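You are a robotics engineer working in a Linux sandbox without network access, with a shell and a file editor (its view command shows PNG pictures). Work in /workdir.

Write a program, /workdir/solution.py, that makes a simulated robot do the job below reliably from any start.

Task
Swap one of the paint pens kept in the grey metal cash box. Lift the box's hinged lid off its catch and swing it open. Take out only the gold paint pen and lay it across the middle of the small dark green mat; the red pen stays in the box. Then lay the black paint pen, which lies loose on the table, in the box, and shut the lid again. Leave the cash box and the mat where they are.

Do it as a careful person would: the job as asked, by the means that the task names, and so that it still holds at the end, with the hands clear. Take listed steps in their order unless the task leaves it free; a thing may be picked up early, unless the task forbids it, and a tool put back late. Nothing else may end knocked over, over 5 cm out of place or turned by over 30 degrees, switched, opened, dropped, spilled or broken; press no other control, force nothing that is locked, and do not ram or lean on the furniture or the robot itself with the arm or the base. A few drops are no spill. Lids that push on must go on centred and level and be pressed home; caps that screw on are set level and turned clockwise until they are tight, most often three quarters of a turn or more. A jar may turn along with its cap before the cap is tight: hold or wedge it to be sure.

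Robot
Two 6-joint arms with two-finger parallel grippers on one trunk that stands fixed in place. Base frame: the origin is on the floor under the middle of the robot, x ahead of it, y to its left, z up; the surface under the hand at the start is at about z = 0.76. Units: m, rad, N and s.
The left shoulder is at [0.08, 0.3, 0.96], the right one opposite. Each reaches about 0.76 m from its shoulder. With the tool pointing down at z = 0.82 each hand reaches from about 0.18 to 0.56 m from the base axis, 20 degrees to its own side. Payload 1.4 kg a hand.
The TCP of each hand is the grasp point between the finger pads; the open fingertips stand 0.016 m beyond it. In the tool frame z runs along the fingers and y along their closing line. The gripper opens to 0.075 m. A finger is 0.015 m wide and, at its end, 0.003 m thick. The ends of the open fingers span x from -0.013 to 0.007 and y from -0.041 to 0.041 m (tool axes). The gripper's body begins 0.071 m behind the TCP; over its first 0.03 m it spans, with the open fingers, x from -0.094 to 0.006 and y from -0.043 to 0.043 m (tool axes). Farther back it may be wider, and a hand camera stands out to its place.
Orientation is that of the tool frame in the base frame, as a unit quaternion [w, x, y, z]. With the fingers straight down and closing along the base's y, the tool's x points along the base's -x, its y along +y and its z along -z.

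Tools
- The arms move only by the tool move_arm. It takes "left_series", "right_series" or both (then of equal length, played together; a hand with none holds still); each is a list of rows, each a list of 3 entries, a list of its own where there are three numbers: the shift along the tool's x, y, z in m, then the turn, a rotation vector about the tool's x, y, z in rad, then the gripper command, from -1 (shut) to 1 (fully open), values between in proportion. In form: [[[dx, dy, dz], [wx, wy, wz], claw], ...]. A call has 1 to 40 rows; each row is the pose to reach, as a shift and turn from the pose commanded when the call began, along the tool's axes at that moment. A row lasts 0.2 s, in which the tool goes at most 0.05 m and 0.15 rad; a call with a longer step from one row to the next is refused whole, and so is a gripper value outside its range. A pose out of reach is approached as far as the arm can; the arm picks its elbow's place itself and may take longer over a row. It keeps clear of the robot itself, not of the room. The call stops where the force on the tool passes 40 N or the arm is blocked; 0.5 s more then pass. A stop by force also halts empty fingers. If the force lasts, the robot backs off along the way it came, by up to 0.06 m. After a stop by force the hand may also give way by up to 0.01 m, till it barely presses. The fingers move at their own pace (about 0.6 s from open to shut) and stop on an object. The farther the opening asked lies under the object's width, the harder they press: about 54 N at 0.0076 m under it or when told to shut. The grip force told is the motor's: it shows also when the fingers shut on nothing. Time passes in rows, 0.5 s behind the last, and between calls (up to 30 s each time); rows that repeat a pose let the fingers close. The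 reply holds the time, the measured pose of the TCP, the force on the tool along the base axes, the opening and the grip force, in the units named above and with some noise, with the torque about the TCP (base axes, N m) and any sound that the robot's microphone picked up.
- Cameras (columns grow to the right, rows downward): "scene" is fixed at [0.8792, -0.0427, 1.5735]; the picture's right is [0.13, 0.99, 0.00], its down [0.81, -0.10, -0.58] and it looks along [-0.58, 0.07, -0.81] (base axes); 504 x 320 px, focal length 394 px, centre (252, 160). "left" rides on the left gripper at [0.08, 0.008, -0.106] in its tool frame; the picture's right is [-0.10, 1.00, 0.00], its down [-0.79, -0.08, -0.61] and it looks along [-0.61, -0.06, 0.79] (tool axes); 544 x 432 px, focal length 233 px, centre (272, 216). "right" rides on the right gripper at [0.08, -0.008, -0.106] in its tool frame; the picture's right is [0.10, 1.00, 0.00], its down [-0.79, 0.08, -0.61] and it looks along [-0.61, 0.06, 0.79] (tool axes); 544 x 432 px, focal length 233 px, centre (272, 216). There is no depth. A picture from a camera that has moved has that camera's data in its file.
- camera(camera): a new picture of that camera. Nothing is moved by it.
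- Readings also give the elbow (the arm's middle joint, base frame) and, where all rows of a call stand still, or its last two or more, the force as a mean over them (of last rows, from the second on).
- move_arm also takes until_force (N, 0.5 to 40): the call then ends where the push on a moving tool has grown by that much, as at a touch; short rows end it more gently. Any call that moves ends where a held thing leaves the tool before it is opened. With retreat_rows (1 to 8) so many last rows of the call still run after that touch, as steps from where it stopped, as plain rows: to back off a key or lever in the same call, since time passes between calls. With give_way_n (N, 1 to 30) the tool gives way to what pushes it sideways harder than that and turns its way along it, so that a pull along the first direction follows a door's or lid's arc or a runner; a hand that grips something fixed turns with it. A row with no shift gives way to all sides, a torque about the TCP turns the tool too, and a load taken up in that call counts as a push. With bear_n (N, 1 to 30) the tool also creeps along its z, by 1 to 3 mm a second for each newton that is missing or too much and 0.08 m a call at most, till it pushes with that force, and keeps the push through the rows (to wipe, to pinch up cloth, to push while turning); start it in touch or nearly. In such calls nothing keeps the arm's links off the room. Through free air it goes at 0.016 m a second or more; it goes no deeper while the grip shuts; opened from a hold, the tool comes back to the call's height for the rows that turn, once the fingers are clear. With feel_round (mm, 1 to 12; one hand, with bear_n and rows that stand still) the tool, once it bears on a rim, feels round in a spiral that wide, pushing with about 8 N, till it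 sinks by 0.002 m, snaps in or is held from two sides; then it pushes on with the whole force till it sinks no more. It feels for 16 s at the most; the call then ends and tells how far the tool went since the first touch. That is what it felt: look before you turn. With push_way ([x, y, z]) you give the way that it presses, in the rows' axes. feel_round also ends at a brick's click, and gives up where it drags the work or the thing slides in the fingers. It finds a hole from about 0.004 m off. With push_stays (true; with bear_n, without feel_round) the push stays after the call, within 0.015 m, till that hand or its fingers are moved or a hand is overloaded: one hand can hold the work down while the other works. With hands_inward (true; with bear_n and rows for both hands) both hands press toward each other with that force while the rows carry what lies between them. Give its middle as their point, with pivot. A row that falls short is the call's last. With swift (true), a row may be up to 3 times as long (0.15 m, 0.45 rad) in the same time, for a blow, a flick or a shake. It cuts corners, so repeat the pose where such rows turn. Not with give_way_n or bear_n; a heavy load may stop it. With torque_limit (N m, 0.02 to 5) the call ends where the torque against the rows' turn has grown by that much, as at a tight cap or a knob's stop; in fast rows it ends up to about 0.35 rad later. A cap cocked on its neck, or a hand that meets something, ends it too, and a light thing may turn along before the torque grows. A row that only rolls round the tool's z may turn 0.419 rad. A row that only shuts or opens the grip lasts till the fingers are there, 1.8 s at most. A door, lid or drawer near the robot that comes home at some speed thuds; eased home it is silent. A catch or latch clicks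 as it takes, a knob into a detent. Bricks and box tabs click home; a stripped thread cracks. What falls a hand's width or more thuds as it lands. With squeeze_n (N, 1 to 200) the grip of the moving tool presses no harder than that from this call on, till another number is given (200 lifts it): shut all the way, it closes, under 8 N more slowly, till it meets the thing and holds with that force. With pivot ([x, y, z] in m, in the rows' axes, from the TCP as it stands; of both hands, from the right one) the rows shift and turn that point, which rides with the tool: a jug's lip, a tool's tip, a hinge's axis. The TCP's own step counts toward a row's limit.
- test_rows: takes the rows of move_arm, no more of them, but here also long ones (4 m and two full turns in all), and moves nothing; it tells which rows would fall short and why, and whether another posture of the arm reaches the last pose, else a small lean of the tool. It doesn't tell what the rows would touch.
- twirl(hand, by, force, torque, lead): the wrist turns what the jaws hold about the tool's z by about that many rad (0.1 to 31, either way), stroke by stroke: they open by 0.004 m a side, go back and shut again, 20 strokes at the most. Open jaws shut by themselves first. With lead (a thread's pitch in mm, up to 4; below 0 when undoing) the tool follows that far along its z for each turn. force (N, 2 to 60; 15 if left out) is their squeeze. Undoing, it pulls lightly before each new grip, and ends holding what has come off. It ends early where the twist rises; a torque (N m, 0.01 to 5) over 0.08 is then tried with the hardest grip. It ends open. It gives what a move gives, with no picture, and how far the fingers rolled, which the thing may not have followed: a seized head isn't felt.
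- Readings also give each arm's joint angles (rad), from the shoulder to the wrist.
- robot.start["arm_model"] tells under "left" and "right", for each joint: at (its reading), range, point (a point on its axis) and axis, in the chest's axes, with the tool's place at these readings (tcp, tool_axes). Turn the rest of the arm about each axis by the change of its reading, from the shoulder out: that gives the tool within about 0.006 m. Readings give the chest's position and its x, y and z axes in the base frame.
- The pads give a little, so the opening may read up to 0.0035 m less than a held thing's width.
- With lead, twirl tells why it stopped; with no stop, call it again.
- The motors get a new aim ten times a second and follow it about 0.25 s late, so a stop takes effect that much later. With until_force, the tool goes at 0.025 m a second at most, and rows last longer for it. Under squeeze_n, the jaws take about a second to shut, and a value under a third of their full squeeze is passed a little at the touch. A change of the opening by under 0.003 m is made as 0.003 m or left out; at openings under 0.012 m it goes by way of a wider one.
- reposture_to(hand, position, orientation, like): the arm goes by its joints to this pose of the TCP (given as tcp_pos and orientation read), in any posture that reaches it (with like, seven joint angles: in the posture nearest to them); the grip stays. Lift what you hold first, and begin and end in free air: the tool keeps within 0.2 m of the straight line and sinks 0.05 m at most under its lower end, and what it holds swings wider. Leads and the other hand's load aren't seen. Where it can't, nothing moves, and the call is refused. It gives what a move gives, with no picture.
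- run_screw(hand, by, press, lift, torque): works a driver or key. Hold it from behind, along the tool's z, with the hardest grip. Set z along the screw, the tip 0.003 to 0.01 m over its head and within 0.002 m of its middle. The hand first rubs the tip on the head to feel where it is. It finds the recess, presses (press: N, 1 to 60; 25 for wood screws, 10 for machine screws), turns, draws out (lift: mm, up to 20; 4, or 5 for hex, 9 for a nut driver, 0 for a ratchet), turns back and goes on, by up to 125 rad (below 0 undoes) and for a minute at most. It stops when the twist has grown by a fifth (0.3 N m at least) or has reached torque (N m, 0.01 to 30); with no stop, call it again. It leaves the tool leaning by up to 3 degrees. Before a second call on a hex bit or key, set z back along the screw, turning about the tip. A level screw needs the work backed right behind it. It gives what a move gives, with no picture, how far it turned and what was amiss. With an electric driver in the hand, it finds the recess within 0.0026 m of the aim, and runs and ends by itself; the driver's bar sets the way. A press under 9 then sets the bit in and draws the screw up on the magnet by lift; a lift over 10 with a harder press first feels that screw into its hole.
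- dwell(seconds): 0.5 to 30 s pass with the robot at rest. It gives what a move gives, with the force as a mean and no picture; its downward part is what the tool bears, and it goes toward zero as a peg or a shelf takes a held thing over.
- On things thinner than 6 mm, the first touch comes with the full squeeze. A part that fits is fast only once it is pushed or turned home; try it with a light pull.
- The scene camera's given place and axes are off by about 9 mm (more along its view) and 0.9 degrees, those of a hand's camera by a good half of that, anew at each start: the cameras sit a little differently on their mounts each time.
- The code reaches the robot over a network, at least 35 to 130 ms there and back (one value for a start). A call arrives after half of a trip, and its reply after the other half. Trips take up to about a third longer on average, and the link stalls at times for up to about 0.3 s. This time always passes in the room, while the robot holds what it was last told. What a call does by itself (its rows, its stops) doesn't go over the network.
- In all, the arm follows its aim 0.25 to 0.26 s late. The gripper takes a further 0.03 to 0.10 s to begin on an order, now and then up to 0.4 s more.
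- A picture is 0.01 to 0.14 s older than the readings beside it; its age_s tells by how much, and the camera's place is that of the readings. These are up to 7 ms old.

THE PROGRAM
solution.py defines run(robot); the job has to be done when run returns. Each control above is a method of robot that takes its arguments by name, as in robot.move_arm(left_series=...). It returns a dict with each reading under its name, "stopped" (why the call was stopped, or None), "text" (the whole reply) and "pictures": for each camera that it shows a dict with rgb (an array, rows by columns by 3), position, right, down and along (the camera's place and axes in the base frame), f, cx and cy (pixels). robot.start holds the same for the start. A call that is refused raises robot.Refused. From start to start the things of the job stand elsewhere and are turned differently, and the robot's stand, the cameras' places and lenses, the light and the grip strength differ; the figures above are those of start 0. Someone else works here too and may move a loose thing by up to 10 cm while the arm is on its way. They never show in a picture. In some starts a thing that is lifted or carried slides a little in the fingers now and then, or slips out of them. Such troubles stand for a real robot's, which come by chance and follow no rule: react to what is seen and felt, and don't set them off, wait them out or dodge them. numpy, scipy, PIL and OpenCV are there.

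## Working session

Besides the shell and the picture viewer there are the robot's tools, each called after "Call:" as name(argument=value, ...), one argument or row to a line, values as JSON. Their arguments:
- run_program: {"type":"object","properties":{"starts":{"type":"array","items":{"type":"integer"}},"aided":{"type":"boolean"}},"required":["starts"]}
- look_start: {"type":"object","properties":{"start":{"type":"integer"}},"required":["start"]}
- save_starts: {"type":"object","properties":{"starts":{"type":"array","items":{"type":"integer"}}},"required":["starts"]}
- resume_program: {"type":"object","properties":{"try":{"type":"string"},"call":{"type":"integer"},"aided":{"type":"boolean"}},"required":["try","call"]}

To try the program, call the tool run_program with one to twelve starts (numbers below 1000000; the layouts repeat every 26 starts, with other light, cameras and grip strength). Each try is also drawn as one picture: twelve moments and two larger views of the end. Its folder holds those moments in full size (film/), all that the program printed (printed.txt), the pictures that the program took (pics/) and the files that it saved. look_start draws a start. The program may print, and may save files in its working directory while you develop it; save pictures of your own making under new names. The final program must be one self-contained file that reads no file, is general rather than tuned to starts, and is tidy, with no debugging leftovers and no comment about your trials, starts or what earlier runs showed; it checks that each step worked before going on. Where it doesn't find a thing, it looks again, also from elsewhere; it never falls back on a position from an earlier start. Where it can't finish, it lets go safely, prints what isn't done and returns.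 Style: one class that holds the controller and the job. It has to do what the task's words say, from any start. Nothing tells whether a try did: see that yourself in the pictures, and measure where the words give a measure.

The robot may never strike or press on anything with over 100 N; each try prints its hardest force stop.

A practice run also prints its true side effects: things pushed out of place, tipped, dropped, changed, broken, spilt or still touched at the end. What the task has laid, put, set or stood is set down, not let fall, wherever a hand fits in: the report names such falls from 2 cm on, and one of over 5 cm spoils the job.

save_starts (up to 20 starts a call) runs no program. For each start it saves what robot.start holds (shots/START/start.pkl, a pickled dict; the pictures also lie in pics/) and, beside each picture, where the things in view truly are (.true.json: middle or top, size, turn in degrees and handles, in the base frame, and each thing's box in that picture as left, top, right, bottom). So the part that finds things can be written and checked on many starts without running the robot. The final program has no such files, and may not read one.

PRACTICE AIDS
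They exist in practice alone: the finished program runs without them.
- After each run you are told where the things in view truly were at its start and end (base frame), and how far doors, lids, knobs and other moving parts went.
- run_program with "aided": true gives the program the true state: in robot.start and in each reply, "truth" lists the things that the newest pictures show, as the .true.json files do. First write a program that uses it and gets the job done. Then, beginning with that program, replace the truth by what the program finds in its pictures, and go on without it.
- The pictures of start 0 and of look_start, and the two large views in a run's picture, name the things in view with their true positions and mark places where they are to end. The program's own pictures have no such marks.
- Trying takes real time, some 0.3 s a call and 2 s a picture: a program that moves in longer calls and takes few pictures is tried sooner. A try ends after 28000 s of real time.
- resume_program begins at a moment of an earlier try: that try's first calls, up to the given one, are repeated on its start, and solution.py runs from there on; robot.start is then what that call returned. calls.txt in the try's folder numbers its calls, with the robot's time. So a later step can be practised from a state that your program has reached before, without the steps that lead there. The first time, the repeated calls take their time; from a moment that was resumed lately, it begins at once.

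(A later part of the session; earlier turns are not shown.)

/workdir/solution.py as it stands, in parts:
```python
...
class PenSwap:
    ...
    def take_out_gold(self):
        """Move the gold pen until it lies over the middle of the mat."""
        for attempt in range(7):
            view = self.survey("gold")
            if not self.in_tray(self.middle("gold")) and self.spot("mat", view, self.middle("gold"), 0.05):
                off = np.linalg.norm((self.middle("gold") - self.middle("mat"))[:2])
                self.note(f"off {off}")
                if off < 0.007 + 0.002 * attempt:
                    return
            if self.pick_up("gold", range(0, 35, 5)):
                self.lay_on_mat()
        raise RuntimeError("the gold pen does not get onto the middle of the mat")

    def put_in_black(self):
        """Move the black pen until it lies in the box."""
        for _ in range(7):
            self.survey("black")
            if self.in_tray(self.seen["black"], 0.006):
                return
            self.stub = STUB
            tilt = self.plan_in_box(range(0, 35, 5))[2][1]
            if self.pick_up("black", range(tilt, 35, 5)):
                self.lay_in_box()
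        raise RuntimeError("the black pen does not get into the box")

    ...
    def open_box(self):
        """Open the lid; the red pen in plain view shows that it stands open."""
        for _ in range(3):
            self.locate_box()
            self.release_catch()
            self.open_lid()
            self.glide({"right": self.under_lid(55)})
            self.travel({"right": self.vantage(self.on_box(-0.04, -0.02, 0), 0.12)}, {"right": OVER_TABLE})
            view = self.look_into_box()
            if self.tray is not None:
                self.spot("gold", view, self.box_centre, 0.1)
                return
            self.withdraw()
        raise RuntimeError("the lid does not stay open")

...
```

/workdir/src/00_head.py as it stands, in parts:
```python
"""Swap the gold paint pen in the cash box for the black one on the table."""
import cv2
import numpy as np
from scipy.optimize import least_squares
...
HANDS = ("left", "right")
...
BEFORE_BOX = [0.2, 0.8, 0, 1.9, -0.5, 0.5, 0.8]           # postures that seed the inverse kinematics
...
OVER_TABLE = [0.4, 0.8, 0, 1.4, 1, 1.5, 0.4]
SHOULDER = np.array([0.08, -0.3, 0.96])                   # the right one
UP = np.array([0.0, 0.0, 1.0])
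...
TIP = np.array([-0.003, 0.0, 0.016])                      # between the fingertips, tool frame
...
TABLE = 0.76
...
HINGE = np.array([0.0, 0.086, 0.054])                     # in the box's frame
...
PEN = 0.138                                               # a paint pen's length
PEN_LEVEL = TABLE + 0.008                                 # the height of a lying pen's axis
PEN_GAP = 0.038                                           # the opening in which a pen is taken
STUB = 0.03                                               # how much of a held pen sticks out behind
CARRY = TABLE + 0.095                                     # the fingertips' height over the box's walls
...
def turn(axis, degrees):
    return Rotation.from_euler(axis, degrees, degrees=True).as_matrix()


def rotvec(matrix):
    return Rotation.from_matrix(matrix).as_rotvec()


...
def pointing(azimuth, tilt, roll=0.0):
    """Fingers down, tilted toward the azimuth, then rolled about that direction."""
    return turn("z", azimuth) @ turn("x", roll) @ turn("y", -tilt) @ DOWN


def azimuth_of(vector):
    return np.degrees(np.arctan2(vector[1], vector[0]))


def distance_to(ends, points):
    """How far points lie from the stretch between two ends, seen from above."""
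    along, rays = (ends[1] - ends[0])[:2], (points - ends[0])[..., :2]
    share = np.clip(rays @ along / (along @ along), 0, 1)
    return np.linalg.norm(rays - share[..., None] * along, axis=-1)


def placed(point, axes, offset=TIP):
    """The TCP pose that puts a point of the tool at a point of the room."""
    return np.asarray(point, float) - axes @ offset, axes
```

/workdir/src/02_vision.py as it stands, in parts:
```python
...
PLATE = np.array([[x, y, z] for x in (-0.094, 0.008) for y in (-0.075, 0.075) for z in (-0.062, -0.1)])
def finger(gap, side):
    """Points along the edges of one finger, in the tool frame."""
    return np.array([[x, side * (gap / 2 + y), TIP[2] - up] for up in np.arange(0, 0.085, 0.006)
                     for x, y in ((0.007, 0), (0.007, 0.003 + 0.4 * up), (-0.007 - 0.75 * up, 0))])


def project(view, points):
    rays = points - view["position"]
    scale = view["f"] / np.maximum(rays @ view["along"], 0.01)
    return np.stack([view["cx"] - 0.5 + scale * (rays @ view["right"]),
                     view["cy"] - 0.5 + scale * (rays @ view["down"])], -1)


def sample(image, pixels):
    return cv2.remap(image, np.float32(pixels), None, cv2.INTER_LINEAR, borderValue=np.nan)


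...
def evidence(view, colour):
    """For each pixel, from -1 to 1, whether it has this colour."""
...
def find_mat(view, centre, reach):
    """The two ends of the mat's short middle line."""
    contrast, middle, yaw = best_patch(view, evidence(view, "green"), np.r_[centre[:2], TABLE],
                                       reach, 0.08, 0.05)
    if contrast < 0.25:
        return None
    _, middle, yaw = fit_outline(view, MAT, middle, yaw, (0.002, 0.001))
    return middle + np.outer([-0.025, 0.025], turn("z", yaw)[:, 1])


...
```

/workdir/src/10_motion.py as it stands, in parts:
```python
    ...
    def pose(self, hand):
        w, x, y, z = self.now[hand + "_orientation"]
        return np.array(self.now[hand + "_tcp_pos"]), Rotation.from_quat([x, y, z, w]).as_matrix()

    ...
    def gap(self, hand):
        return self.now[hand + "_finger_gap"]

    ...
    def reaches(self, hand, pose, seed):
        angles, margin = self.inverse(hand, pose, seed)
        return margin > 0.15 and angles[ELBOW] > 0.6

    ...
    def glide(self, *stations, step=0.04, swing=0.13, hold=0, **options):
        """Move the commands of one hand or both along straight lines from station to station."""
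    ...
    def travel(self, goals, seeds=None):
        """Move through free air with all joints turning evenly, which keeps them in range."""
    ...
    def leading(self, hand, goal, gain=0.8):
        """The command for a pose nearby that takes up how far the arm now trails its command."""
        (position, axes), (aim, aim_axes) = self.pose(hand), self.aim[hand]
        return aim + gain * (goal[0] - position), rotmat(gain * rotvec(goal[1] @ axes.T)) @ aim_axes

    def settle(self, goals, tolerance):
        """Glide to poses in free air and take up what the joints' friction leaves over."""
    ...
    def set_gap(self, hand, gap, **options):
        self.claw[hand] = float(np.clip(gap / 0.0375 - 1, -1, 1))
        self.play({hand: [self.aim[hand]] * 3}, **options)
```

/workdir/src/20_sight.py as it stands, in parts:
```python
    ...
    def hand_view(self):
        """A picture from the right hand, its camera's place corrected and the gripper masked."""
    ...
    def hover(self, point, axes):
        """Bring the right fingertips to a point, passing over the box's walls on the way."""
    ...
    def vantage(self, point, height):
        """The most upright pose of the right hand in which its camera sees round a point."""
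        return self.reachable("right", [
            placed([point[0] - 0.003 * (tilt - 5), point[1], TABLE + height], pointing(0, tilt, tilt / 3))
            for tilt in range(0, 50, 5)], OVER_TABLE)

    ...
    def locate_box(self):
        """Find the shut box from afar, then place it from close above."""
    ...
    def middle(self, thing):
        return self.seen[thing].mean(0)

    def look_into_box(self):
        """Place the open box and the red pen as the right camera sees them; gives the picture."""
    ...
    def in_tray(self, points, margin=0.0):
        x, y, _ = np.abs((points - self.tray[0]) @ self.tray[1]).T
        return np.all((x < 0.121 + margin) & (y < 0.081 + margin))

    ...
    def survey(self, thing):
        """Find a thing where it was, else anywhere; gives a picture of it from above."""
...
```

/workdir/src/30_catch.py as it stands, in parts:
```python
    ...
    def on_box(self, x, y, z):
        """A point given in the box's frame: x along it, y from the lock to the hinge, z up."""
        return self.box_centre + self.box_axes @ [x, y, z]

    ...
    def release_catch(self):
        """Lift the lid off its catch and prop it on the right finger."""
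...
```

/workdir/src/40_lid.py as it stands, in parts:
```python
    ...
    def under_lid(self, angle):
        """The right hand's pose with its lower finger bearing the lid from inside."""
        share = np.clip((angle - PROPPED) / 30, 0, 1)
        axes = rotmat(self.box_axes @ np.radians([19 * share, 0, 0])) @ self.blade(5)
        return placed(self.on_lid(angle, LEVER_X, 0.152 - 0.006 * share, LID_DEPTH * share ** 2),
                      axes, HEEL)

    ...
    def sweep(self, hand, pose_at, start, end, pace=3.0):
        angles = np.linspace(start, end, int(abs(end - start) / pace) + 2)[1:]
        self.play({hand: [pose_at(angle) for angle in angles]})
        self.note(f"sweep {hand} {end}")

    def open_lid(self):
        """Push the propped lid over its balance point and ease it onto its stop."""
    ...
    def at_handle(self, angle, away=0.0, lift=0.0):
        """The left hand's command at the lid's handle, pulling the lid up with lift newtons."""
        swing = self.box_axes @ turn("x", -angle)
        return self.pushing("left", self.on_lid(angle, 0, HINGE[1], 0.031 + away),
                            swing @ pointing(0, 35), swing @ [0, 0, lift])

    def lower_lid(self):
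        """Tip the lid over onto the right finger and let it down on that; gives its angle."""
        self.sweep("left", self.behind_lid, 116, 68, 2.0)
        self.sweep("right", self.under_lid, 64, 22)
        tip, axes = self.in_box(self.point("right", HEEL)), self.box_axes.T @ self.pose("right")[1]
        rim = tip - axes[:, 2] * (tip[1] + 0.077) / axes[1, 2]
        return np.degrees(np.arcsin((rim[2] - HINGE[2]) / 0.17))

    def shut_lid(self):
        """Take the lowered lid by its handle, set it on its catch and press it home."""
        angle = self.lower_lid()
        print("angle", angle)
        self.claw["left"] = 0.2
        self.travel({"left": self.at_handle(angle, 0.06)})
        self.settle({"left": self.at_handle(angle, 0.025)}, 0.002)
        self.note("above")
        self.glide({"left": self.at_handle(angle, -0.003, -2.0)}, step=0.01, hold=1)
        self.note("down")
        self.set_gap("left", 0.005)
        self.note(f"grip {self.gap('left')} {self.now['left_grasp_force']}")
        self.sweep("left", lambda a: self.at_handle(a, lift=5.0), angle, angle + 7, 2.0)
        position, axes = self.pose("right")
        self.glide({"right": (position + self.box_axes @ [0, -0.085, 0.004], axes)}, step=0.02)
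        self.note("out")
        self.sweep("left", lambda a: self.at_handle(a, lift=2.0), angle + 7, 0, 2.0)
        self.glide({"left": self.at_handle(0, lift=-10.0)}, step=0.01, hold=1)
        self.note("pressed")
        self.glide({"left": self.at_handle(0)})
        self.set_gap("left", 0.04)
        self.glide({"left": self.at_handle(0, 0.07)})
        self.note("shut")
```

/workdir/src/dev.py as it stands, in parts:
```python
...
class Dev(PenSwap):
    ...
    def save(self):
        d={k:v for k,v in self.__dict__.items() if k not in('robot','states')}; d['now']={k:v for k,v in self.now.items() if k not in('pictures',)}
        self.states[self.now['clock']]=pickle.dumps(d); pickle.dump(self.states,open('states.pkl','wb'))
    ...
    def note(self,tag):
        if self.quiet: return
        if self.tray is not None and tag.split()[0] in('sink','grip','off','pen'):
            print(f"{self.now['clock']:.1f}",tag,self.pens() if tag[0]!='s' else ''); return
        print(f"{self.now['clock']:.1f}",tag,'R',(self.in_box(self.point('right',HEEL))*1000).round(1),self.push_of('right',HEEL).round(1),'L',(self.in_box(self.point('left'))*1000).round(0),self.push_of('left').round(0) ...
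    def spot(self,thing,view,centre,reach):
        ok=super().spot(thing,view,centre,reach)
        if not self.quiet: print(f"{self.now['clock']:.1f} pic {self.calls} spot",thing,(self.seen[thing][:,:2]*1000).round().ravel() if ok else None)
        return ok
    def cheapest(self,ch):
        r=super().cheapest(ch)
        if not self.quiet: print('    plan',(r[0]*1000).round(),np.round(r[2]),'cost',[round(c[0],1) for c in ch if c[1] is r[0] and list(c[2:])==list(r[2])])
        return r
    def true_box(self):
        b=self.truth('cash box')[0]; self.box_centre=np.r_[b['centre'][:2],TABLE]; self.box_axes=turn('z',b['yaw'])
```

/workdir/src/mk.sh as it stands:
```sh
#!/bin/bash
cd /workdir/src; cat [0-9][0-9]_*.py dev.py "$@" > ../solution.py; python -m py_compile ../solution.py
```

View /workdir/pics/v.png

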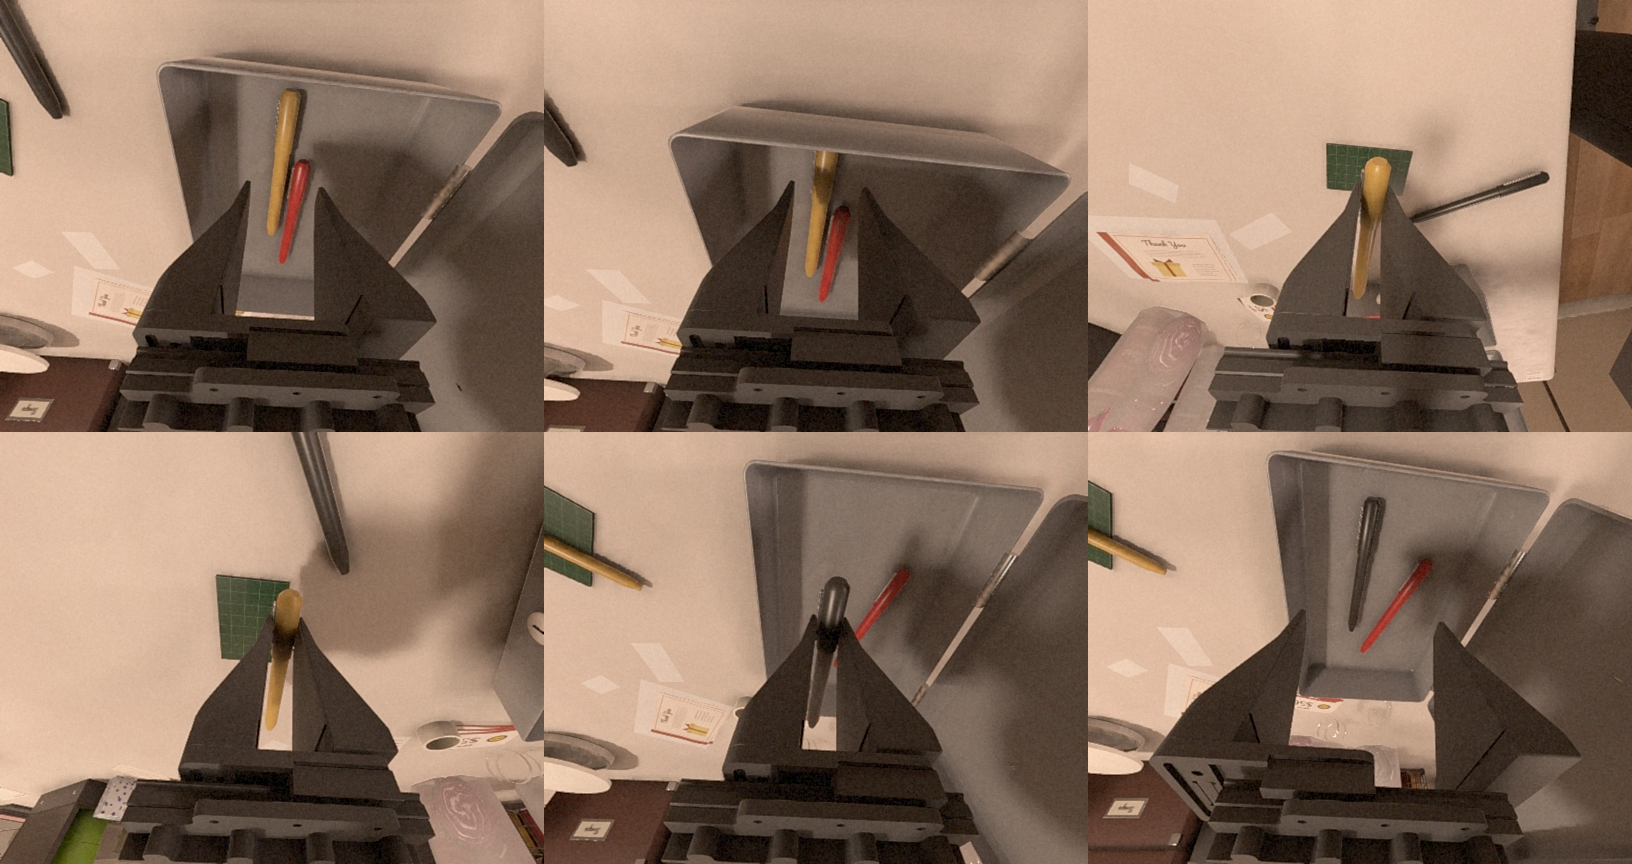

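```bash
cd /workdir/src; python - <<'E'
def sub(f,a,b,n=1):
    s=open(f).read(); assert s.count(a)>=1,(f,a); open(f,'w').write(s.replace(a,b) if n==0 else s.replace(a,b,n))
sub('02_vision.py','''    """The two ends of the mat's short middle line."""
''','''    """The two ends of the mat's short middle line."""
    pen = cv2.dilate(np.uint8(evidence(view, "gold") > 0), np.ones((7, 7))) > 0
    view = {**view, "hidden": pen | view.get("hidden", False)}
''')
sub('00_head.py','PEN_GAP = 0.038 ','PEN_GAP = 0.042 ')
sub('00_head.py','''def distance_to(''','''def heading(axes):
    """The azimuth of a hand that points down."""
    return azimuth_of(axes[:, 1]) - 90


def angle_between(first, second):
    return abs((first - second + 180) % 360 - 180)


def alike(first, second, distance):
    """Whether two poses differ by less than this distance and by a small turn."""
    return (np.linalg.norm(first[0] - second[0]) < distance
            and np.linalg.norm(rotvec(first[1] @ second[1].T)) < 0.25)


def distance_to(''')
E
cat > 50_pens.py <<'E'
    # ------------------------------------------------------------------ planning for the pens

    def room(self, points):
        """How far points stay from the box's walls and its open lid, the least along the last axis."""
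        local = (points - self.tray[0]) @ self.tray[1]
        x, y, z = np.moveaxis(local, -1, 0)
        walls = np.hypot(np.maximum(abs(x) - 0.121, abs(y) - 0.081), np.maximum(z - 0.053, 0))
        on_lid = (local - HINGE) @ turn("x", -105) - [0, -0.086, 0.013]
        lid = np.linalg.norm(np.maximum(abs(on_lid) - [0.121, 0.083, 0.01], 0), axis=-1)
        return np.minimum(walls, lid).min(-1) - 0.003

    def other_pens(self, colour):
        return [ends for thing, ends in self.seen.items() if thing not in (colour, "mat")]

    def clearance(self, colour, tips, axes, gap, pen=np.zeros((0, 3))):
        """The room round the hand, and the pen in it, with the fingertips at each of these points."""
        hand = (np.r_[finger(gap, -1), finger(gap, 1), PLATE] - TIP) @ axes.T
        jaws = (np.array([[x, y, TIP[2]] for x in (-0.013, -0.003, 0.007)
                          for y in np.linspace(-1, 1, 7) * (gap / 2 + 0.003)]) - TIP) @ axes.T
        rooms = [distance_to(ends, tips[:, None] + np.r_[jaws, pen]).min(1) - 0.007
                 for ends in self.other_pens(colour)]
        return np.min([self.room(tips[:, None] + np.r_[hand, pen])] + rooms, axis=0)

    def cheapest(self, choices):
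        """Of choices (cost, fingertips, azimuth, tilt, roll), the easiest in reach: fingertips, axes, tilt."""
        def effort(choice):
            cost, point, azimuth, tilt, roll = choice
            return (cost + 0.1 * tilt + 0.15 * abs(roll)
                    + 0.015 * angle_between(azimuth, azimuth_of(point - SHOULDER))
                    + 0.015 * angle_between(azimuth, heading(self.aim["right"][1])))

        for _, point, azimuth, tilt, roll in sorted(choices, key=effort):
            axes = pointing(azimuth, tilt, roll)
            if all(self.reaches("right", placed([*point[:2], z], axes), OVER_TABLE) for z in (TABLE, CARRY)):
                return point, axes, tilt
        raise RuntimeError("a pen's place is out of the right arm's reach")

    def plan_grip(self, colour, tilts):
        """Where to take a pen: near one end, and so that the closing jaws draw it off a neighbour."""
        choices = []
        for sense in (1, -1):
            first, last = self.seen[colour][::sense]
            length = np.linalg.norm(last - first)
            along = (last - first) / length
            across = np.cross(UP, along)
            line = np.linspace(first, last, 12)
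            shy = -sum(np.sign((ends.mean(0) - first) @ across) for ends in self.other_pens(colour)
                       if distance_to(ends, line).min() < 0.025)
            unseen = max(0.93 * PEN - length, 0) if sense == 1 else 0
            stubs = np.arange(0.012 - unseen, max(length - 0.02, STUB), 0.002)
            tips = np.r_[first[:2], TABLE + 0.004] + 0.004 * shy * across + np.outer(stubs, along)
            for tilt in tilts:
                for roll in (0, -8, 8, -16, 16):
                    angles = azimuth_of(along) + 3 * shy, tilt, roll
                    rooms = self.clearance(colour, tips, pointing(*angles), PEN_GAP)
                    costs = 60 * abs(stubs - STUB) - 1000 * np.minimum(rooms, 0.009)
                    choices.append((costs.min(), tips[np.argmin(costs)], *angles))
        return self.cheapest(choices)

    def pen_points(self, azimuth):
        """Points along the held pen, from the fingertips."""
        return np.outer(np.linspace(0, PEN, 15) - self.stub, turn("z", azimuth)[:, 0])

    def plan_on_mat(self):
        """Where to hold the pen for it to lie over the mat's middle, as squarely as there is room."""
        choices = []
        for aside in range(-180, 180, 10):
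            azimuth = azimuth_of(self.seen["mat"][1] - self.seen["mat"][0]) + aside
            pen = self.pen_points(azimuth)
            point = self.middle("mat") - pen.mean(0) + 0.004 * UP
            for roll in (0, -8, 8):
                room = self.clearance("gold", point[None], pointing(azimuth, self.tilt, roll), LOOSE_GAP, pen)[0]
                choices.append((0.3 * abs((aside + 90) % 180 - 90) - 1000 * min(room, 0.012),
                                point, azimuth, self.tilt, roll))
        return self.cheapest(choices)

    def plan_in_box(self, tilts):
        """Where to hold the pen for it to lie along the box's floor, beside the red one."""
        centre, axes = self.tray
        azimuth = azimuth_of(axes[:, 0])
        sideways = np.arange(-0.06, 0.06, 0.002)
        choices = []
        for x in (-0.025, -0.015, 0.0):
            tips = centre + [[x - PEN / 2 + self.stub, y, 0.006] for y in sideways] @ axes.T
            for tilt in tilts:
                for roll in (0, -6, 6, 12):
                    rooms = self.clearance("black", tips, pointing(azimuth, tilt, roll), LOOSE_GAP,
                                           self.pen_points(azimuth))
                    costs = 30 * sideways - 500 * np.minimum(rooms, 0.018)
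                    choices.append((costs.min(), tips[np.argmin(costs)], azimuth, tilt, roll))
        return self.cheapest(choices)

    # ------------------------------------------------------------------ handling the pens

    def holding(self):
        return self.claw["right"] == -1.0 and 0.006 < self.gap("right") < 0.02

    def carrying(self, colour):
        """Note that the pen is at the hand, or under it if lost; true if it is still held."""
        self.seen[colour] = self.point("right") + self.pen_points(heading(self.pose("right")[1]))[[0, -1]]
        return self.holding()

    def sink(self, point, axes, height):
        """Lower the right fingertips straight toward a point, to a height; gives how far they sank."""
        before = self.point("right")[2]
        self.glide({"right": self.leading("right", placed([*point[:2], height], axes), 1.0)}, step=0.015)
        self.note(f"sink {(self.point('right') - point).round(4)}")
        return before - self.point("right")[2]

    def touch_down(self, point, axes):
        """Sink by short steps until the hand bears, then ease off; true if that is at the point's height."""
        pressed = 0.0
        for _ in range(20):
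            height = self.point("right")[2] - point[2]
            if pressed > (0.007 if height < 0.01 else 0.013) or height < -0.02:
                break
            step = np.clip(height - 0.012, 0.005, 0.02)
            sunk = self.sink(point, axes, point[2] + height - step)
            pressed = 0.0 if sunk > 0.6 * step else pressed + step - sunk
        self.aim["right"] = self.aim["right"][0] + pressed * UP, self.aim["right"][1]
        return height < 0.022

    def rise(self):
        self.glide({"right": placed([*self.point("right")[:2], CARRY], self.pose("right")[1])}, step=0.02)

    def line_up(self, colour, tilts):
        """Hover over a pen until its picture and the plan agree; gives the plan."""
        self.claw["right"] = claw_for(PEN_GAP)
        plan = self.plan_grip(colour, tilts)
        for _ in range(4):
            point, axes, _ = plan
            self.hover(np.r_[point[:2] + 0.012 * turn("z", heading(axes))[:2, 0], TABLE + 0.065], axes)
            view = self.hand_view()
            if not self.spot(colour, view, self.middle(colour), 0.1):
                break
            if self.in_tray(point):
                self.spot("red", view, self.middle("red"), 0.03)
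            plan = self.plan_grip(colour, tilts)
            if alike(plan, (point, axes), 0.02):
                return plan
        return None

    def pick_up(self, colour, tilts):
        """Take a pen that has just been seen from above; true if it is then held clear."""
        plan = self.line_up(colour, tilts)
        if plan is None:
            return False
        point, axes, tilt = plan
        planned = foot_on(self.seen[colour], point)
        self.sink(point, axes, TABLE + 0.05)
        self.sink(point, axes, TABLE + 0.03)
        if not self.spot(colour, self.hand_view(), self.middle(colour), 0.03):
            return False
        drift = foot_on(self.seen[colour], point) - planned
        if np.linalg.norm(drift) > 0.012 or not self.touch_down(point + drift, axes):
            return False
        self.set_gap("right", 0.0, squeeze_n=20)
        self.note(f"grip {self.gap('right')} {self.now['right_grasp_force']}")
        if not self.holding():
            self.set_gap("right", PEN_GAP)
            return False
        self.tilt, self.stub = tilt, STUB
        self.rise()
        return self.carrying(colour)

    def lay_down(self, colour, point, axes):
        """Set the held pen down and draw the loosened fingers up off it; false if it is still held."""
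        landed = self.touch_down(point, axes)
        if self.carrying(colour) and landed:
            self.set_gap("right", LOOSE_GAP)
            self.note("pen laid")
        self.rise()
        return not self.holding()

    def measure_stub(self, view):
        """See how far the gold pen sticks out behind the fingers."""
        lengths = np.arange(0, PEN, 0.001)
        back = -turn("z", heading(self.pose("right")[1]))[:, 0]
        line = self.point("right") + 0.005 * UP + np.outer(lengths, back)
        shows = sample(evidence(view, "gold"), project(view, line)[None])[0] > 0
        if shows.sum() > 3:
            self.stub = lengths[shows].max()

    def lay_on_mat(self):
        """Carry the gold pen over the mat, looking again from high and from low, and lay it down."""
        plan, height = self.plan_on_mat(), CARRY
        for _ in range(8):
            point, axes, _ = plan
            self.hover(np.r_[point[:2], height], axes)
            if not self.carrying("gold"):
                return
            view = self.hand_view()
            self.measure_stub(view)
            if not self.spot("mat", view, self.middle("mat"), 0.13):
                self.survey("mat")
            plan = self.plan_on_mat()
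            if height < CARRY and alike(plan, (point, axes), 0.015) and self.lay_down("gold", *plan[:2]):
                return
            height = TABLE + 0.04
        raise RuntimeError("the gold pen cannot be set down on the mat")

    def lay_in_box(self):
        """Carry the black pen over the box and lay it down beside the red one."""
        for _ in range(3):
            point, axes, _ = self.plan_in_box([self.tilt])
            self.hover(np.r_[point[:2], CARRY], axes)
            if not self.carrying("black") or self.lay_down("black", point, axes):
                return
            self.look_into_box()
        raise RuntimeError("the black pen cannot be set down in the box")

E
cat > 60_job.py <<'E'
    # ------------------------------------------------------------------ the job

    def open_box(self):
        """Open the lid; the red pen in plain view shows that it stands open."""
        for _ in range(3):
            self.locate_box()
            self.release_catch()
            self.open_lid()
            self.glide({"right": self.under_lid(55)})
            self.travel({"right": self.vantage(self.on_box(-0.04, -0.02, 0), 0.12)}, {"right": OVER_TABLE})
            view = self.look_into_box()
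            if self.tray is not None:
                self.spot("gold", view, self.box_centre, 0.1)
                return
            self.withdraw()
        raise RuntimeError("the lid does not stay open")

    def take_out_gold(self):
        """Move the gold pen until it lies over the middle of the mat."""
        self.survey("black")
        self.survey("mat")
        for attempt in range(8):
            view = self.survey("gold")
            if not self.in_tray(self.middle("gold")) and self.spot("mat", view, self.middle("gold"), 0.05):
                off = np.linalg.norm((self.middle("gold") - self.middle("mat"))[:2])
                self.note(f"off {off}")
                if off < 0.006 + 0.002 * attempt:
                    return
            if self.pick_up("gold", TILTS):
                self.lay_on_mat()
        raise RuntimeError("the gold pen does not get onto the middle of the mat")

    def put_in_black(self):
        """Move the black pen until it lies in the box, with the red one."""
        self.look_into_box()
        for _ in range(8):
            self.survey("black")
            if self.in_tray(self.seen["black"], 0.006):
                return
            self.stub = STUB
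            least = self.plan_in_box(TILTS)[2]
            if self.pick_up("black", [tilt for tilt in TILTS if tilt >= least]):
                self.lay_in_box()
        raise RuntimeError("the black pen does not get into the box")

    def shut_box(self):
        self.travel({"right": self.under_lid(55)}, {"right": BEFORE_BOX})
        self.glide({"right": self.under_lid(64)})
        self.clicked = False
        self.shut_lid(self.lower_lid())
        self.withdraw()
        if not self.clicked:
            raise RuntimeError("the lid's catch has not clicked")

    def withdraw(self):
        """Draw both hands back along their fingers and take them to rest."""
        self.glide({hand: (position - 0.04 * axes[:, 2] + 0.03 * UP, axes)
                    for hand, (position, axes) in self.aim.items()})
        self.claw = {hand: 1.0 for hand in HANDS}
        self.travel(self.rest, {hand: OVER_TABLE for hand in HANDS})

    def let_go(self):
        """Set a held pen down where it is and take the hands clear."""
        if self.holding():
            self.touch_down(np.r_[self.point("right")[:2], TABLE + 0.004], self.pose("right")[1])
            self.set_gap("right", LOOSE_GAP)
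        if self.pose("right")[1][2, 2] < -0.8:
            self.rise()
        self.withdraw()

    def swap(self):
        steps = [("find the fingers in the hand's camera", self.sight_fingers),
                 ("open the cash box", self.open_box),
                 ("lay the gold pen across the mat", self.take_out_gold),
                 ("lay the black pen in the box", self.put_in_black),
                 ("shut the lid", self.shut_box)]
        for index, (_, step) in enumerate(steps):
            try:
                step()
            except (RuntimeError, self.robot.Refused) as trouble:
                print(f"Stopped: {trouble}. Not done:", "; ".join(name for name, _ in steps[index:]))
                with suppress(RuntimeError, self.robot.Refused):
                    self.let_go()
                return
        print("The gold pen lies across the mat, the black pen is in the box and the lid is shut.")

E
python - <<'E'
def sub(f,a,b,n=1):
    s=open(f).read(); assert s.count(a)>=1,(f,a); open(f,'w').write(s.replace(a,b) if n==0 else s.replace(a,b,n))
sub('00_head.py','import cv2\n','from contextlib import suppress\n\nimport cv2\n')
sub('00_head.py','STUB = 0.03 ','''LOOSE_GAP = 0.026                                         # and that in which it is let go
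TILTS = range(0, 35, 5)                                   # degrees that the hand may lean to reach it
STUB = 0.03 ''')
sub('00_head.py','def distance_to(','''def claw_for(gap):
    return float(np.clip(gap / 0.0375 - 1, -1, 1))


def foot_on(ends, point):
    """The point of the line through two ends that lies nearest to this one."""
    along = ends[1] - ends[0]
    return ends[0] + along * ((point - ends[0]) @ along) / (along @ along)


def distance_to(''')
sub('10_motion.py','self.claw[hand] = float(np.clip(gap / 0.0375 - 1, -1, 1))','self.claw[hand] = claw_for(gap)')
s=open('40_lid.py').read()
s=s[:s.index('    def shut_lid')]+'''    def take_handle(self, angle):
        """Grip the handle of the lowered lid with the left hand; true if it is between the fingers."""
        self.claw["left"] = 0.2
        self.travel({"left": self.at_handle(angle, 0.06)})
        for push in (2.0, 4.0):
            self.settle({"left": self.at_handle(angle, 0.025)}, 0.002)
            self.glide({"left": self.at_handle(angle, -0.003, -push)}, step=0.01, hold=1)
            self.set_gap("left", 0.005)
            self.note(f"handle {self.gap('left')} {self.now['left_grasp_force']}")
            if 0.006 < self.gap("left") < 0.012:
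                return True
            self.set_gap("left", 0.06)
        self.glide({"left": self.at_handle(angle, 0.04)})
        return False

    def shut_lid(self, angle):
        """Take the lowered lid off the right finger, set it on its catch and press it home."""
        if self.take_handle(angle):
            self.sweep("left", lambda a: self.at_handle(a, lift=5.0), angle, angle + 7, 2.0)
            angle += 7
        position, axes = self.pose("right")
        self.glide({"right": (position + self.box_axes @ [0, -0.085, 0.004], axes)}, step=0.02)
        self.sweep("left", lambda a: self.at_handle(a, lift=2.0), angle, 0, 2.0)
        for push in (10.0, 20.0, 32.0):
            pressing = {"left": self.at_handle(0, lift=-push)}
            self.glide(pressing, pressing, pressing, {"left": self.at_handle(0)}, step=0.012)
            if self.clicked:
                break
        self.set_gap("left", 0.04)
        self.glide({"left": self.at_handle(0, 0.05)})
        self.note("shut")

'''
open('40_lid.py','w').write(s)
d=open('dev.py').read()
a=d.index('    def cheapest'); b=d.index('    def true_box')
d=d[:a]+'''    def cheapest(self,ch):
        r=super().cheapest(ch)
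        if not self.quiet: print('    plan',(r[0]*1000).round(),[(round(float(c[0]),1),np.round(c[2:]).tolist()) for c in ch if c[1] is r[0] and np.allclose(pointing(*c[2:]),r[1])])
        return r
'''+d[b:]
d+='''    def report(self):
        sys.stdout=self.out; open('log.txt','w').write(self.buf.getvalue())
        print('\\n'.join(l[:170] for l in self.buf.getvalue().split('\\n') if any(k in l for k in('off ','Stopped','The gold','None','grip',"['",'handle','Error'))))
import sys,io,traceback
def logged(c,f):
    c.out=sys.stdout; c.buf=sys.stdout=io.StringIO()
    try: f()
    except Exception: print(traceback.format_exc()); print(traceback.format_exc(),file=c.out)
    c.report()
'''
d=d.replace("if k not in('robot','states')","if k not in('robot','states','out','buf')")
open('dev.py','w').write(d)
E
cat > t11.py <<'E'
def run(robot):
    c=Dev(robot); logged(c,c.swap)
E
./mk.sh t11.py
```

```text
(no output)
```

Call:
run_program(
  starts=[18,25,20,1],
  aided=true,
)

```text
start 18: the program ran to its end; ended at 139 s after 113 calls; force stops 0; side effects: none; picture: runs/050_start18/film.png
truly, at the start (base frame, m): cash box lid middle [0.52, 0.148, 0.836], turned to -0.0 degrees (shut 0.0, open 105.0); small craft mat middle [0.393, -0.121, 0.761], turned -96.0 degrees; paint pen middle [0.386, -0.03, 0.766], turned -90.0 degrees; cash box middle [0.52, 0.15, 0.786], turned 0.0 degrees; water glass middle [0.35, -0.583, 0.813], turned -90.0 degrees; paint pen cap middle [0.333, -0.031, 0.766], turned -90.0 degrees; ribbon offcut middle [0.69, -0.317, 0.762]; tape backing middle [0.677, -0.193, 0.76], its own corners [[0.68, -0.166, 0.76], [0.653, -0.18, 0.76], [0.674, -0.219, 0.76], [0.701, -0.205, 0.76]], 100% lying open; tape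 backing middle [0.624, -0.086, 0.76], its own corners [[0.66, -0.066, 0.76], [0.586, -0.07, 0.76], [0.588, -0.106, 0.76], [0.663, -0.102, 0.76]], 100% lying open; paper scrap middle [0.683, -0.452, 0.761], its own corners [[0.729, -0.416, 0.76], [0.624, -0.45, 0.76], [0.636, -0.488, 0.76], [0.741, -0.454, 0.76]], 100% lying open; empty gift bag middle [0.465, -0.665, 0.861]; empty gift bag back handle middle [0.465, -0.648, 1.007], turned -88.0 degrees; packed bath pouf middle [0.696, 0.567, 0.815], turned -86.0 degrees; fern gift bow middle [0.703, 0.541, 0.986], turned -88.0 degrees; body mist bottle middle [0.75, 0.509, 0.855], turned -85.0 degrees; curling ribbon coil middle [0.782, 0.188, 0.772]
truly, at the end (base frame, m): cash box lid middle [0.475, 0.146, 0.836], turned to -0.0 degrees (shut 0.0, open 105.0); paint pen middle [0.406, -0.121, 0.769], turned -99.0 degrees; small craft mat middle [0.395, -0.121, 0.761], turned -96.0 degrees; paint pen cap middle [0.354, -0.114, 0.77], turned -99.0 degrees; water glass middle [0.35, -0.583, 0.813], turned -90.0 degrees; cash box middle [0.475, 0.149, 0.786], turned 2.0 degrees; empty gift bag middle [0.465, -0.665, 0.861]; empty gift bag back handle middle [0.465, -0.648, 1.007], turned -88.0 degrees; ribbon offcut middle [0.69, -0.317, 0.762]; paper scrap middle [0.683, -0.452, 0.761], its own corners [[0.729, -0.416, 0.76], [0.624, -0.45, 0.76], [0.636, -0.488, 0.76], [0.741, -0.454, 0.76]], 100% lying open; tape backing middle [0.677, -0.193, 0.76], its own corners [[0.68, -0.166, 0.76], [0.653, -0.18, 0.76], [0.674, -0.219, 0.76], [0.701, -0.205, 0.76]], 100% lying open; tape backing middle [0.624, -0.086, 0.76], its own corners [[0.66, -0.066, 0.76], [0.586, -0.07, 0.76], [0.588, -0.106, 0.76], [0.663, -0.102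, 0.76]], 100% lying open
truly, parts that move: cash box lid turns from 0 (shut) to 105 (open) degrees: -0 at the start, -0 to 105 on the way, -0 at the end
69.3 grip 0.0133 20.9 pen[493, 134, 10]/-92.0/90 mat[393, -121, 1]/-96.0/0 pen[386, -30, 6]/-90.0/90 pen[539, 153, 10]/-89.0/90
83.7 off 0.004617358552246251 pen[406, -121, 9]/-99.0/89 mat[395, -121, 1]/-96.0/0 pen[386, -30, 6]/-90.0/90 pen[539, 153, 10]/-89.0/90
99.4 grip 0.0119 18.0 pen[406, -121, 9]/-99.0/89 mat[395, -121, 1]/-96.0/0 pen[387, -17, 6]/88.0/90 pen[539, 153, 10]/-89.0/90
134.1 handle 0.0077 42.0 R [-19.8 -48.1  65.5] [-0.6 -3.1 -0.5] L [-7. -2. 91.] [ 1.  1. -3.] lid 4.9 box [  5. -10.] -1.0 0
Stopped: row 1 steps farther than a row can; nothing moved. Not done: shut the lid
    139.0 ['heard: click']

start 25: the program ran to its end; ended at 123 s after 102 calls; force stops 0; side effects: none; picture: runs/050_start25/film.png
truly, at the start (base frame, m): cash box lid middle [0.57, 0.048, 0.836], turned to -0.0 degrees (shut 0.0, open 105.0); paint pen middle [0.536, 0.033, 0.77], turned -90.0 degrees; small craft mat middle [0.575, -0.329, 0.761], turned 12.0 degrees; paint pen middle [0.436, -0.13, 0.766], turned -90.0 degrees; paint pen cap middle [0.383, -0.131, 0.766], turned -90.0 degrees; 25 dollar hang tag middle [0.388, 0.537, 0.76], turned 177.0 degrees; 35 dollar hang tag middle [0.445, 0.537, 0.76], turned 180.0 degrees; 50 dollar hang tag middle [0.502, 0.537, 0.76], turned -177.0 degrees; paint pen cap middle [0.484, 0.032, 0.77], turned -90.0 degrees; tape backing middle [0.674, -0.186, 0.76], its own corners [[0.71, -0.166, 0.76], [0.636, -0.17, 0.76], [0.638, -0.206, 0.76], [0.713, -0.202, 0.76]], 100% lying open; cash box middle [0.57, 0.05, 0.786], turned 0.0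 degrees; tape backing middle [0.727, -0.293, 0.76], its own corners [[0.73, -0.266, 0.76], [0.703, -0.28, 0.76], [0.724, -0.319, 0.76], [0.751, -0.305, 0.76]], 100% lying open; ribbon offcut middle [0.74, -0.417, 0.762]; water glass middle [0.4, -0.683, 0.813], turned -90.0 degrees; fern gift bow middle [0.753, 0.441, 0.986], turned -88.0 degrees; fern gift bag middle [0.786, 0.451, 0.861]
truly, at the end (base frame, m): cash box lid middle [0.57, 0.186, 0.894], turned to 105.0 degrees (shut 0.0, open 105.0); paint pen middle [0.601, -0.331, 0.769], turned -93.0 degrees; small craft mat middle [0.591, -0.329, 0.761], turned 11.0 degrees; paint pen middle [0.436, -0.13, 0.766], turned -90.0 degrees; cash box top [0.574, 0.056, 0.764], turned 2.0 degrees; paint pen cap middle [0.383, -0.131, 0.766], turned -90.0 degrees; paint pen cap middle [0.549, -0.329, 0.769], turned -93.0 degrees; 25 dollar hang tag middle [0.388, 0.537, 0.76], turned 177.0 degrees; 35 dollar hang tag middle [0.445, 0.537, 0.76], turned 180.0 degrees; 50 dollar hang tag middle [0.502, 0.537, 0.76], turned -177.0 degrees; water glass middle [0.4, -0.683, 0.813], turned -90.0 degrees; paint pen cap middle [0.546, 0.073, 0.771], turned -60.0 degrees; paint pen middle [0.591, 0.098, 0.77], turned -60.0 degrees; tape backing middle [0.674, -0.186, 0.76], its own corners [[0.71, -0.166, 0.76], [0.636, -0.17, 0.76], [0.638, -0.206, 0.76], [0.713, -0.202, 0.76]], 100% lying open; cash box middle [0.574, 0.056, 0.786], turned 2.0 degrees; tape backing middle [0.727, -0.293, 0.76], its own corners [[0.73, -0.266, 0.76], [0.703, -0.28, 0.76], [0.724, -0.319, 0.76], [0.751, -0.305, 0.76]], 100% lying open
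truly, parts that move: cash box lid turns from 0 (shut) to 105 (open) degrees: -0 at the start, -0 to 105 on the way, 105 at the end
75.2 grip 0.0134 20.5 pen[551, 44, 10]/-92.0/90 mat[575, -329, 1]/12.0/0 pen[436, -130, 6]/-90.0/90 pen[591, 98, 10]/-60.0/90
91.5 off 0.015966214329013503 pen[583, -350, 8]/-168.0/88 mat[580, -328, 1]/12.0/0 pen[436, -130, 6]/-90.0/90 pen[591, 98, 10]/-60.0/90
103.7 grip 0.0134 15.4 pen[587, -349, 9]/-170.0/89 mat[592, -326, 1]/11.0/0 pen[436, -130, 6]/-90.0/90 pen[591, 98, 10]/-60.0/90
105.9 pic 17 spot mat None
Stopped: a pen's place is out of the right arm's reach. Not done: lay the gold pen across the mat; lay the black pen in the box; shut the lid

start 20: the program ran to its end; ended at 156 s after 148 calls; force stops 0; side effects: none; picture: runs/050_start20/film.png
truly, at the start (base frame, m): cash box lid middle [0.47, 0.148, 0.836], turned to -0.0 degrees (shut 0.0, open 105.0); small craft mat middle [0.457, -0.002, 0.761], turned -88.0 degrees; paint pen middle [0.336, -0.03, 0.766], turned -90.0 degrees; cash box middle [0.47, 0.15, 0.786], turned 0.0 degrees; ribbon offcut middle [0.64, -0.317, 0.762]; tape backing middle [0.627, -0.193, 0.76], its own corners [[0.63, -0.166, 0.76], [0.603, -0.18, 0.76], [0.624, -0.219, 0.76], [0.651, -0.205, 0.76]], 100% lying open; tape backing middle [0.574, -0.086, 0.76], its own corners [[0.61, -0.066, 0.76], [0.536, -0.07, 0.76], [0.538, -0.106, 0.76], [0.613, -0.102, 0.76]], 100% lying open; paint pen cap middle [0.283, -0.031, 0.766], turned -90.0 degrees; soap box middle [0.665, -0.506, 0.79], turned -164.0 degrees; 50 dollar hang tag middle [0.402, 0.637, 0.76], turned -177.0 degrees; packed bath pouf middle [0.646, 0.567, 0.815], turned -86.0 degrees; body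 mist bottle middle [0.7, 0.509, 0.855], turned -85.0 degrees; curling ribbon coil middle [0.732, 0.188, 0.772]; fern gift bow middle [0.653, 0.541, 0.986], turned -88.0 degrees; curling ribbon middle [0.735, 0.185, 0.763]; 25 dollar hang tag middle [0.288, 0.637, 0.76], turned 177.0 degrees
truly, at the end (base frame, m): cash box lid middle [0.475, 0.278, 0.894], turned to 105.0 degrees (shut 0.0, open 105.0); paint pen middle [0.47, 0.0, 0.769], turned -86.0 degrees; small craft mat middle [0.46, 0.0, 0.761], turned -88.0 degrees; paint pen middle [0.336, -0.03, 0.766], turned -90.0 degrees; cash box top [0.479, 0.148, 0.764], turned 2.0 degrees; water glass middle [0.3, -0.583, 0.813], turned -90.0 degrees; paint pen cap middle [0.443, 0.146, 0.77], turned -88.0 degrees; cash box middle [0.479, 0.148, 0.786], turned 2.0 degrees; paint pen middle [0.495, 0.149, 0.77], turned -88.0 degrees; paint pen cap middle [0.283, -0.031, 0.766], turned -90.0 degrees; empty gift bag middle [0.415, -0.665, 0.861]; 25 dollar hang tag middle [0.288, 0.637, 0.76], turned 177.0 degrees; 35 dollar hang tag middle [0.345, 0.637, 0.76], turned 180.0 degrees; 50 dollar hang tag middle [0.402, 0.637, 0.76], turned -177.0 degrees; ribbon offcut middle [0.64, -0.317, 0.762]; paper scrap middle [0.633, -0.452, 0.761], its own corners [[0.679, -0.416, 0.76], [0.574, -0.45, 0.76], [0.586, -0.488, 0.76], [0.691, -0.454, 0.76]], 100% lying open
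truly, parts that move: cash box lid turns from 0 (shut) to 105 (open) degrees: -0 at the start, -0 to 105 on the way, 105 at the end
72.0 grip 0.0136 16.3 pen[443, 133, 10]/-95.0/90 mat[457, -2, 1]/-88.0/0 pen[336, -30, 6]/-90.0/90 pen[493, 152, 10]/-90.0/90
86.0 off 0.00463896540189742 pen[470, 0, 9]/-86.0/89 mat[460, 0, 1]/-88.0/0 pen[336, -30, 6]/-90.0/90 pen[493, 152, 10]/-90.0/90
Stopped: the black pen does not get into the box. Not done: lay the black pen in the box; shut the lid

start 1: the program ran to its end; ended at 270 s after 215 calls; force stops 0; side effects: cash box was pushed out of place; picture: runs/050_start1/film.png
truly, at the start (base frame, m): cash box lid middle [0.52, 0.048, 0.836], turned to -0.0 degrees (shut 0.0, open 105.0); paint pen middle [0.486, 0.033, 0.77], turned -90.0 degrees; small craft mat middle [0.491, -0.358, 0.761], turned -77.0 degrees; paint pen middle [0.386, -0.13, 0.766], turned -90.0 degrees; paint pen cap middle [0.333, -0.131, 0.766], turned -90.0 degrees; 35 dollar hang tag middle [0.395, 0.537, 0.76], turned 180.0 degrees; 50 dollar hang tag middle [0.452, 0.537, 0.76], turned -177.0 degrees; 25 dollar hang tag middle [0.338, 0.537, 0.76], turned 177.0 degrees; tape backing middle [0.624, -0.186, 0.76], its own corners [[0.66, -0.166, 0.76], [0.586, -0.17, 0.76], [0.588, -0.206, 0.76], [0.663, -0.202, 0.76]], 100% lying open; cash box middle [0.52, 0.05, 0.786], turned 0.0 degrees; tape backing middle [0.677, -0.293, 0.76], its own corners [[0.68, -0.266, 0.76], [0.653, -0.28, 0.76], [0.674, -0.319, 0.76], [0.701, -0.305, 0.76]], 100% lying open; ribbon offcut middle [0.69, -0.417, 0.762]; fern gift bag middle [0.736, 0.451, 0.861]; water glass middle [0.35, -0.683, 0.813], turned -90.0 degrees; shower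 gel bottle middle [0.744, 0.484, 0.837], turned -83.0 degrees; paper scrap middle [0.683, -0.552, 0.761], its own corners [[0.729, -0.516, 0.76], [0.624, -0.55, 0.76], [0.636, -0.588, 0.76], [0.741, -0.554, 0.76]], 100% lying open
truly, at the end (base frame, m): cash box lid middle [0.536, -0.022, 0.836], turned to -0.0 degrees (shut 0.0, open 105.0); paint pen middle [0.494, -0.356, 0.769], turned -72.0 degrees; small craft mat middle [0.487, -0.357, 0.761], turned -77.0 degrees; paint pen cap middle [0.443, -0.369, 0.77], turned -72.0 degrees; 25 dollar hang tag middle [0.338, 0.537, 0.76], turned 177.0 degrees; 35 dollar hang tag middle [0.395, 0.537, 0.76], turned 180.0 degrees; 50 dollar hang tag middle [0.452, 0.537, 0.76], turned -177.0 degrees; water glass middle [0.35, -0.683, 0.813], turned -90.0 degrees; tape backing middle [0.624, -0.186, 0.76], its own corners [[0.66, -0.166, 0.76], [0.586, -0.17, 0.76], [0.588, -0.206, 0.76], [0.663, -0.202, 0.76]], 100% lying open; tape backing middle [0.677, -0.293, 0.76], its own corners [[0.68, -0.266, 0.76], [0.653, -0.28, 0.76], [0.674, -0.319, 0.76], [0.701, -0.305, 0.76]], 100% lying open; cash box middle [0.536, -0.02, 0.786], turned -1.0 degrees; ribbon offcut middle [0.69, -0.417, 0.762]
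truly, parts that move: cash box lid turns from 0 (shut) to 105 (open) degrees: -0 at the start, -0 to 105 on the way, -0 at the end
94.2 grip 0.0244 16.6 pen[496, 38, 10]/-96.0/90 mat[491, -358, 1]/-77.0/0 pen[386, -130, 6]/-90.0/90 pen[543, 62, 10]/-83.0/90
112.6 grip 0.0127 16.9 pen[497, 28, 10]/-99.0/89 mat[491, -358, 1]/-77.0/0 pen[386, -130, 6]/-90.0/90 pen[533, 85, 10]/-53.0/90
127.7 off 0.012014990636700586 pen[502, -355, 9]/-79.0/89 mat[488, -356, 1]/-77.0/0 pen[386, -130, 6]/-90.0/90 pen[533, 85, 10]/-53.0/90
141.1 grip 0.0125 17.6 pen[503, -356, 9]/-79.0/89 mat[488, -355, 1]/-77.0/0 pen[386, -130, 6]/-90.0/90 pen[533, 85, 10]/-53.0/90
144.8 pic 26 spot mat None
    147.1 ['stopped in row 1 (right hand): the held thing left the tool; the commanded pose is now the measured one']
158.7 off 0.014427751037497124 pen[480, -345, 8]/-80.0/90 mat[487, -355, 1]/-77.0/0 pen[386, -130, 6]/-90.0/90 pen[533, 85, 10]/-53.0/90
172.5 grip 0.0122 19.4 pen[480, -344, 8]/-79.0/90 mat[487, -355, 1]/-77.0/0 pen[386, -130, 6]/-90.0/90 pen[533, 85, 10]/-53.0/90
187.1 off 0.003862641583165806 pen[494, -356, 9]/-72.0/89 mat[487, -357, 1]/-77.0/0 pen[386, -130, 6]/-90.0/90 pen[533, 85, 10]/-53.0/90
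203.4 grip 0.0138 16.9 pen[494, -356, 9]/-72.0/89 mat[487, -357, 1]/-77.0/0 pen[388, -113, 6]/-87.0/90 pen[533, 85, 10]/-53.0/90
237.3 handle 0.0055 0.1 R [ -2.5 -59.8  70.9] [-2.9  0.7 -4.2] L [ 14. -11. 150.] [  8.  -3. -15.] lid 28.6 box [12.  6.] 2.0 0
243.6 handle 0.0044 0.9 R [  0.8 -64.5  70.9] [-2.9  2.4 -4.6] L [ 18. -13. 147.] [  6.  -2. -15.] lid 28.5 box [17.  1.] 1.0 0
    263.0 ['stopped in row 16 (left hand): the arm was blocked (hand on something outside); the commanded pose is now the measured one']
    266.4 ['heard: click']
The gold pen lies across the mat, the black pen is in the box and the lid is shut.
```

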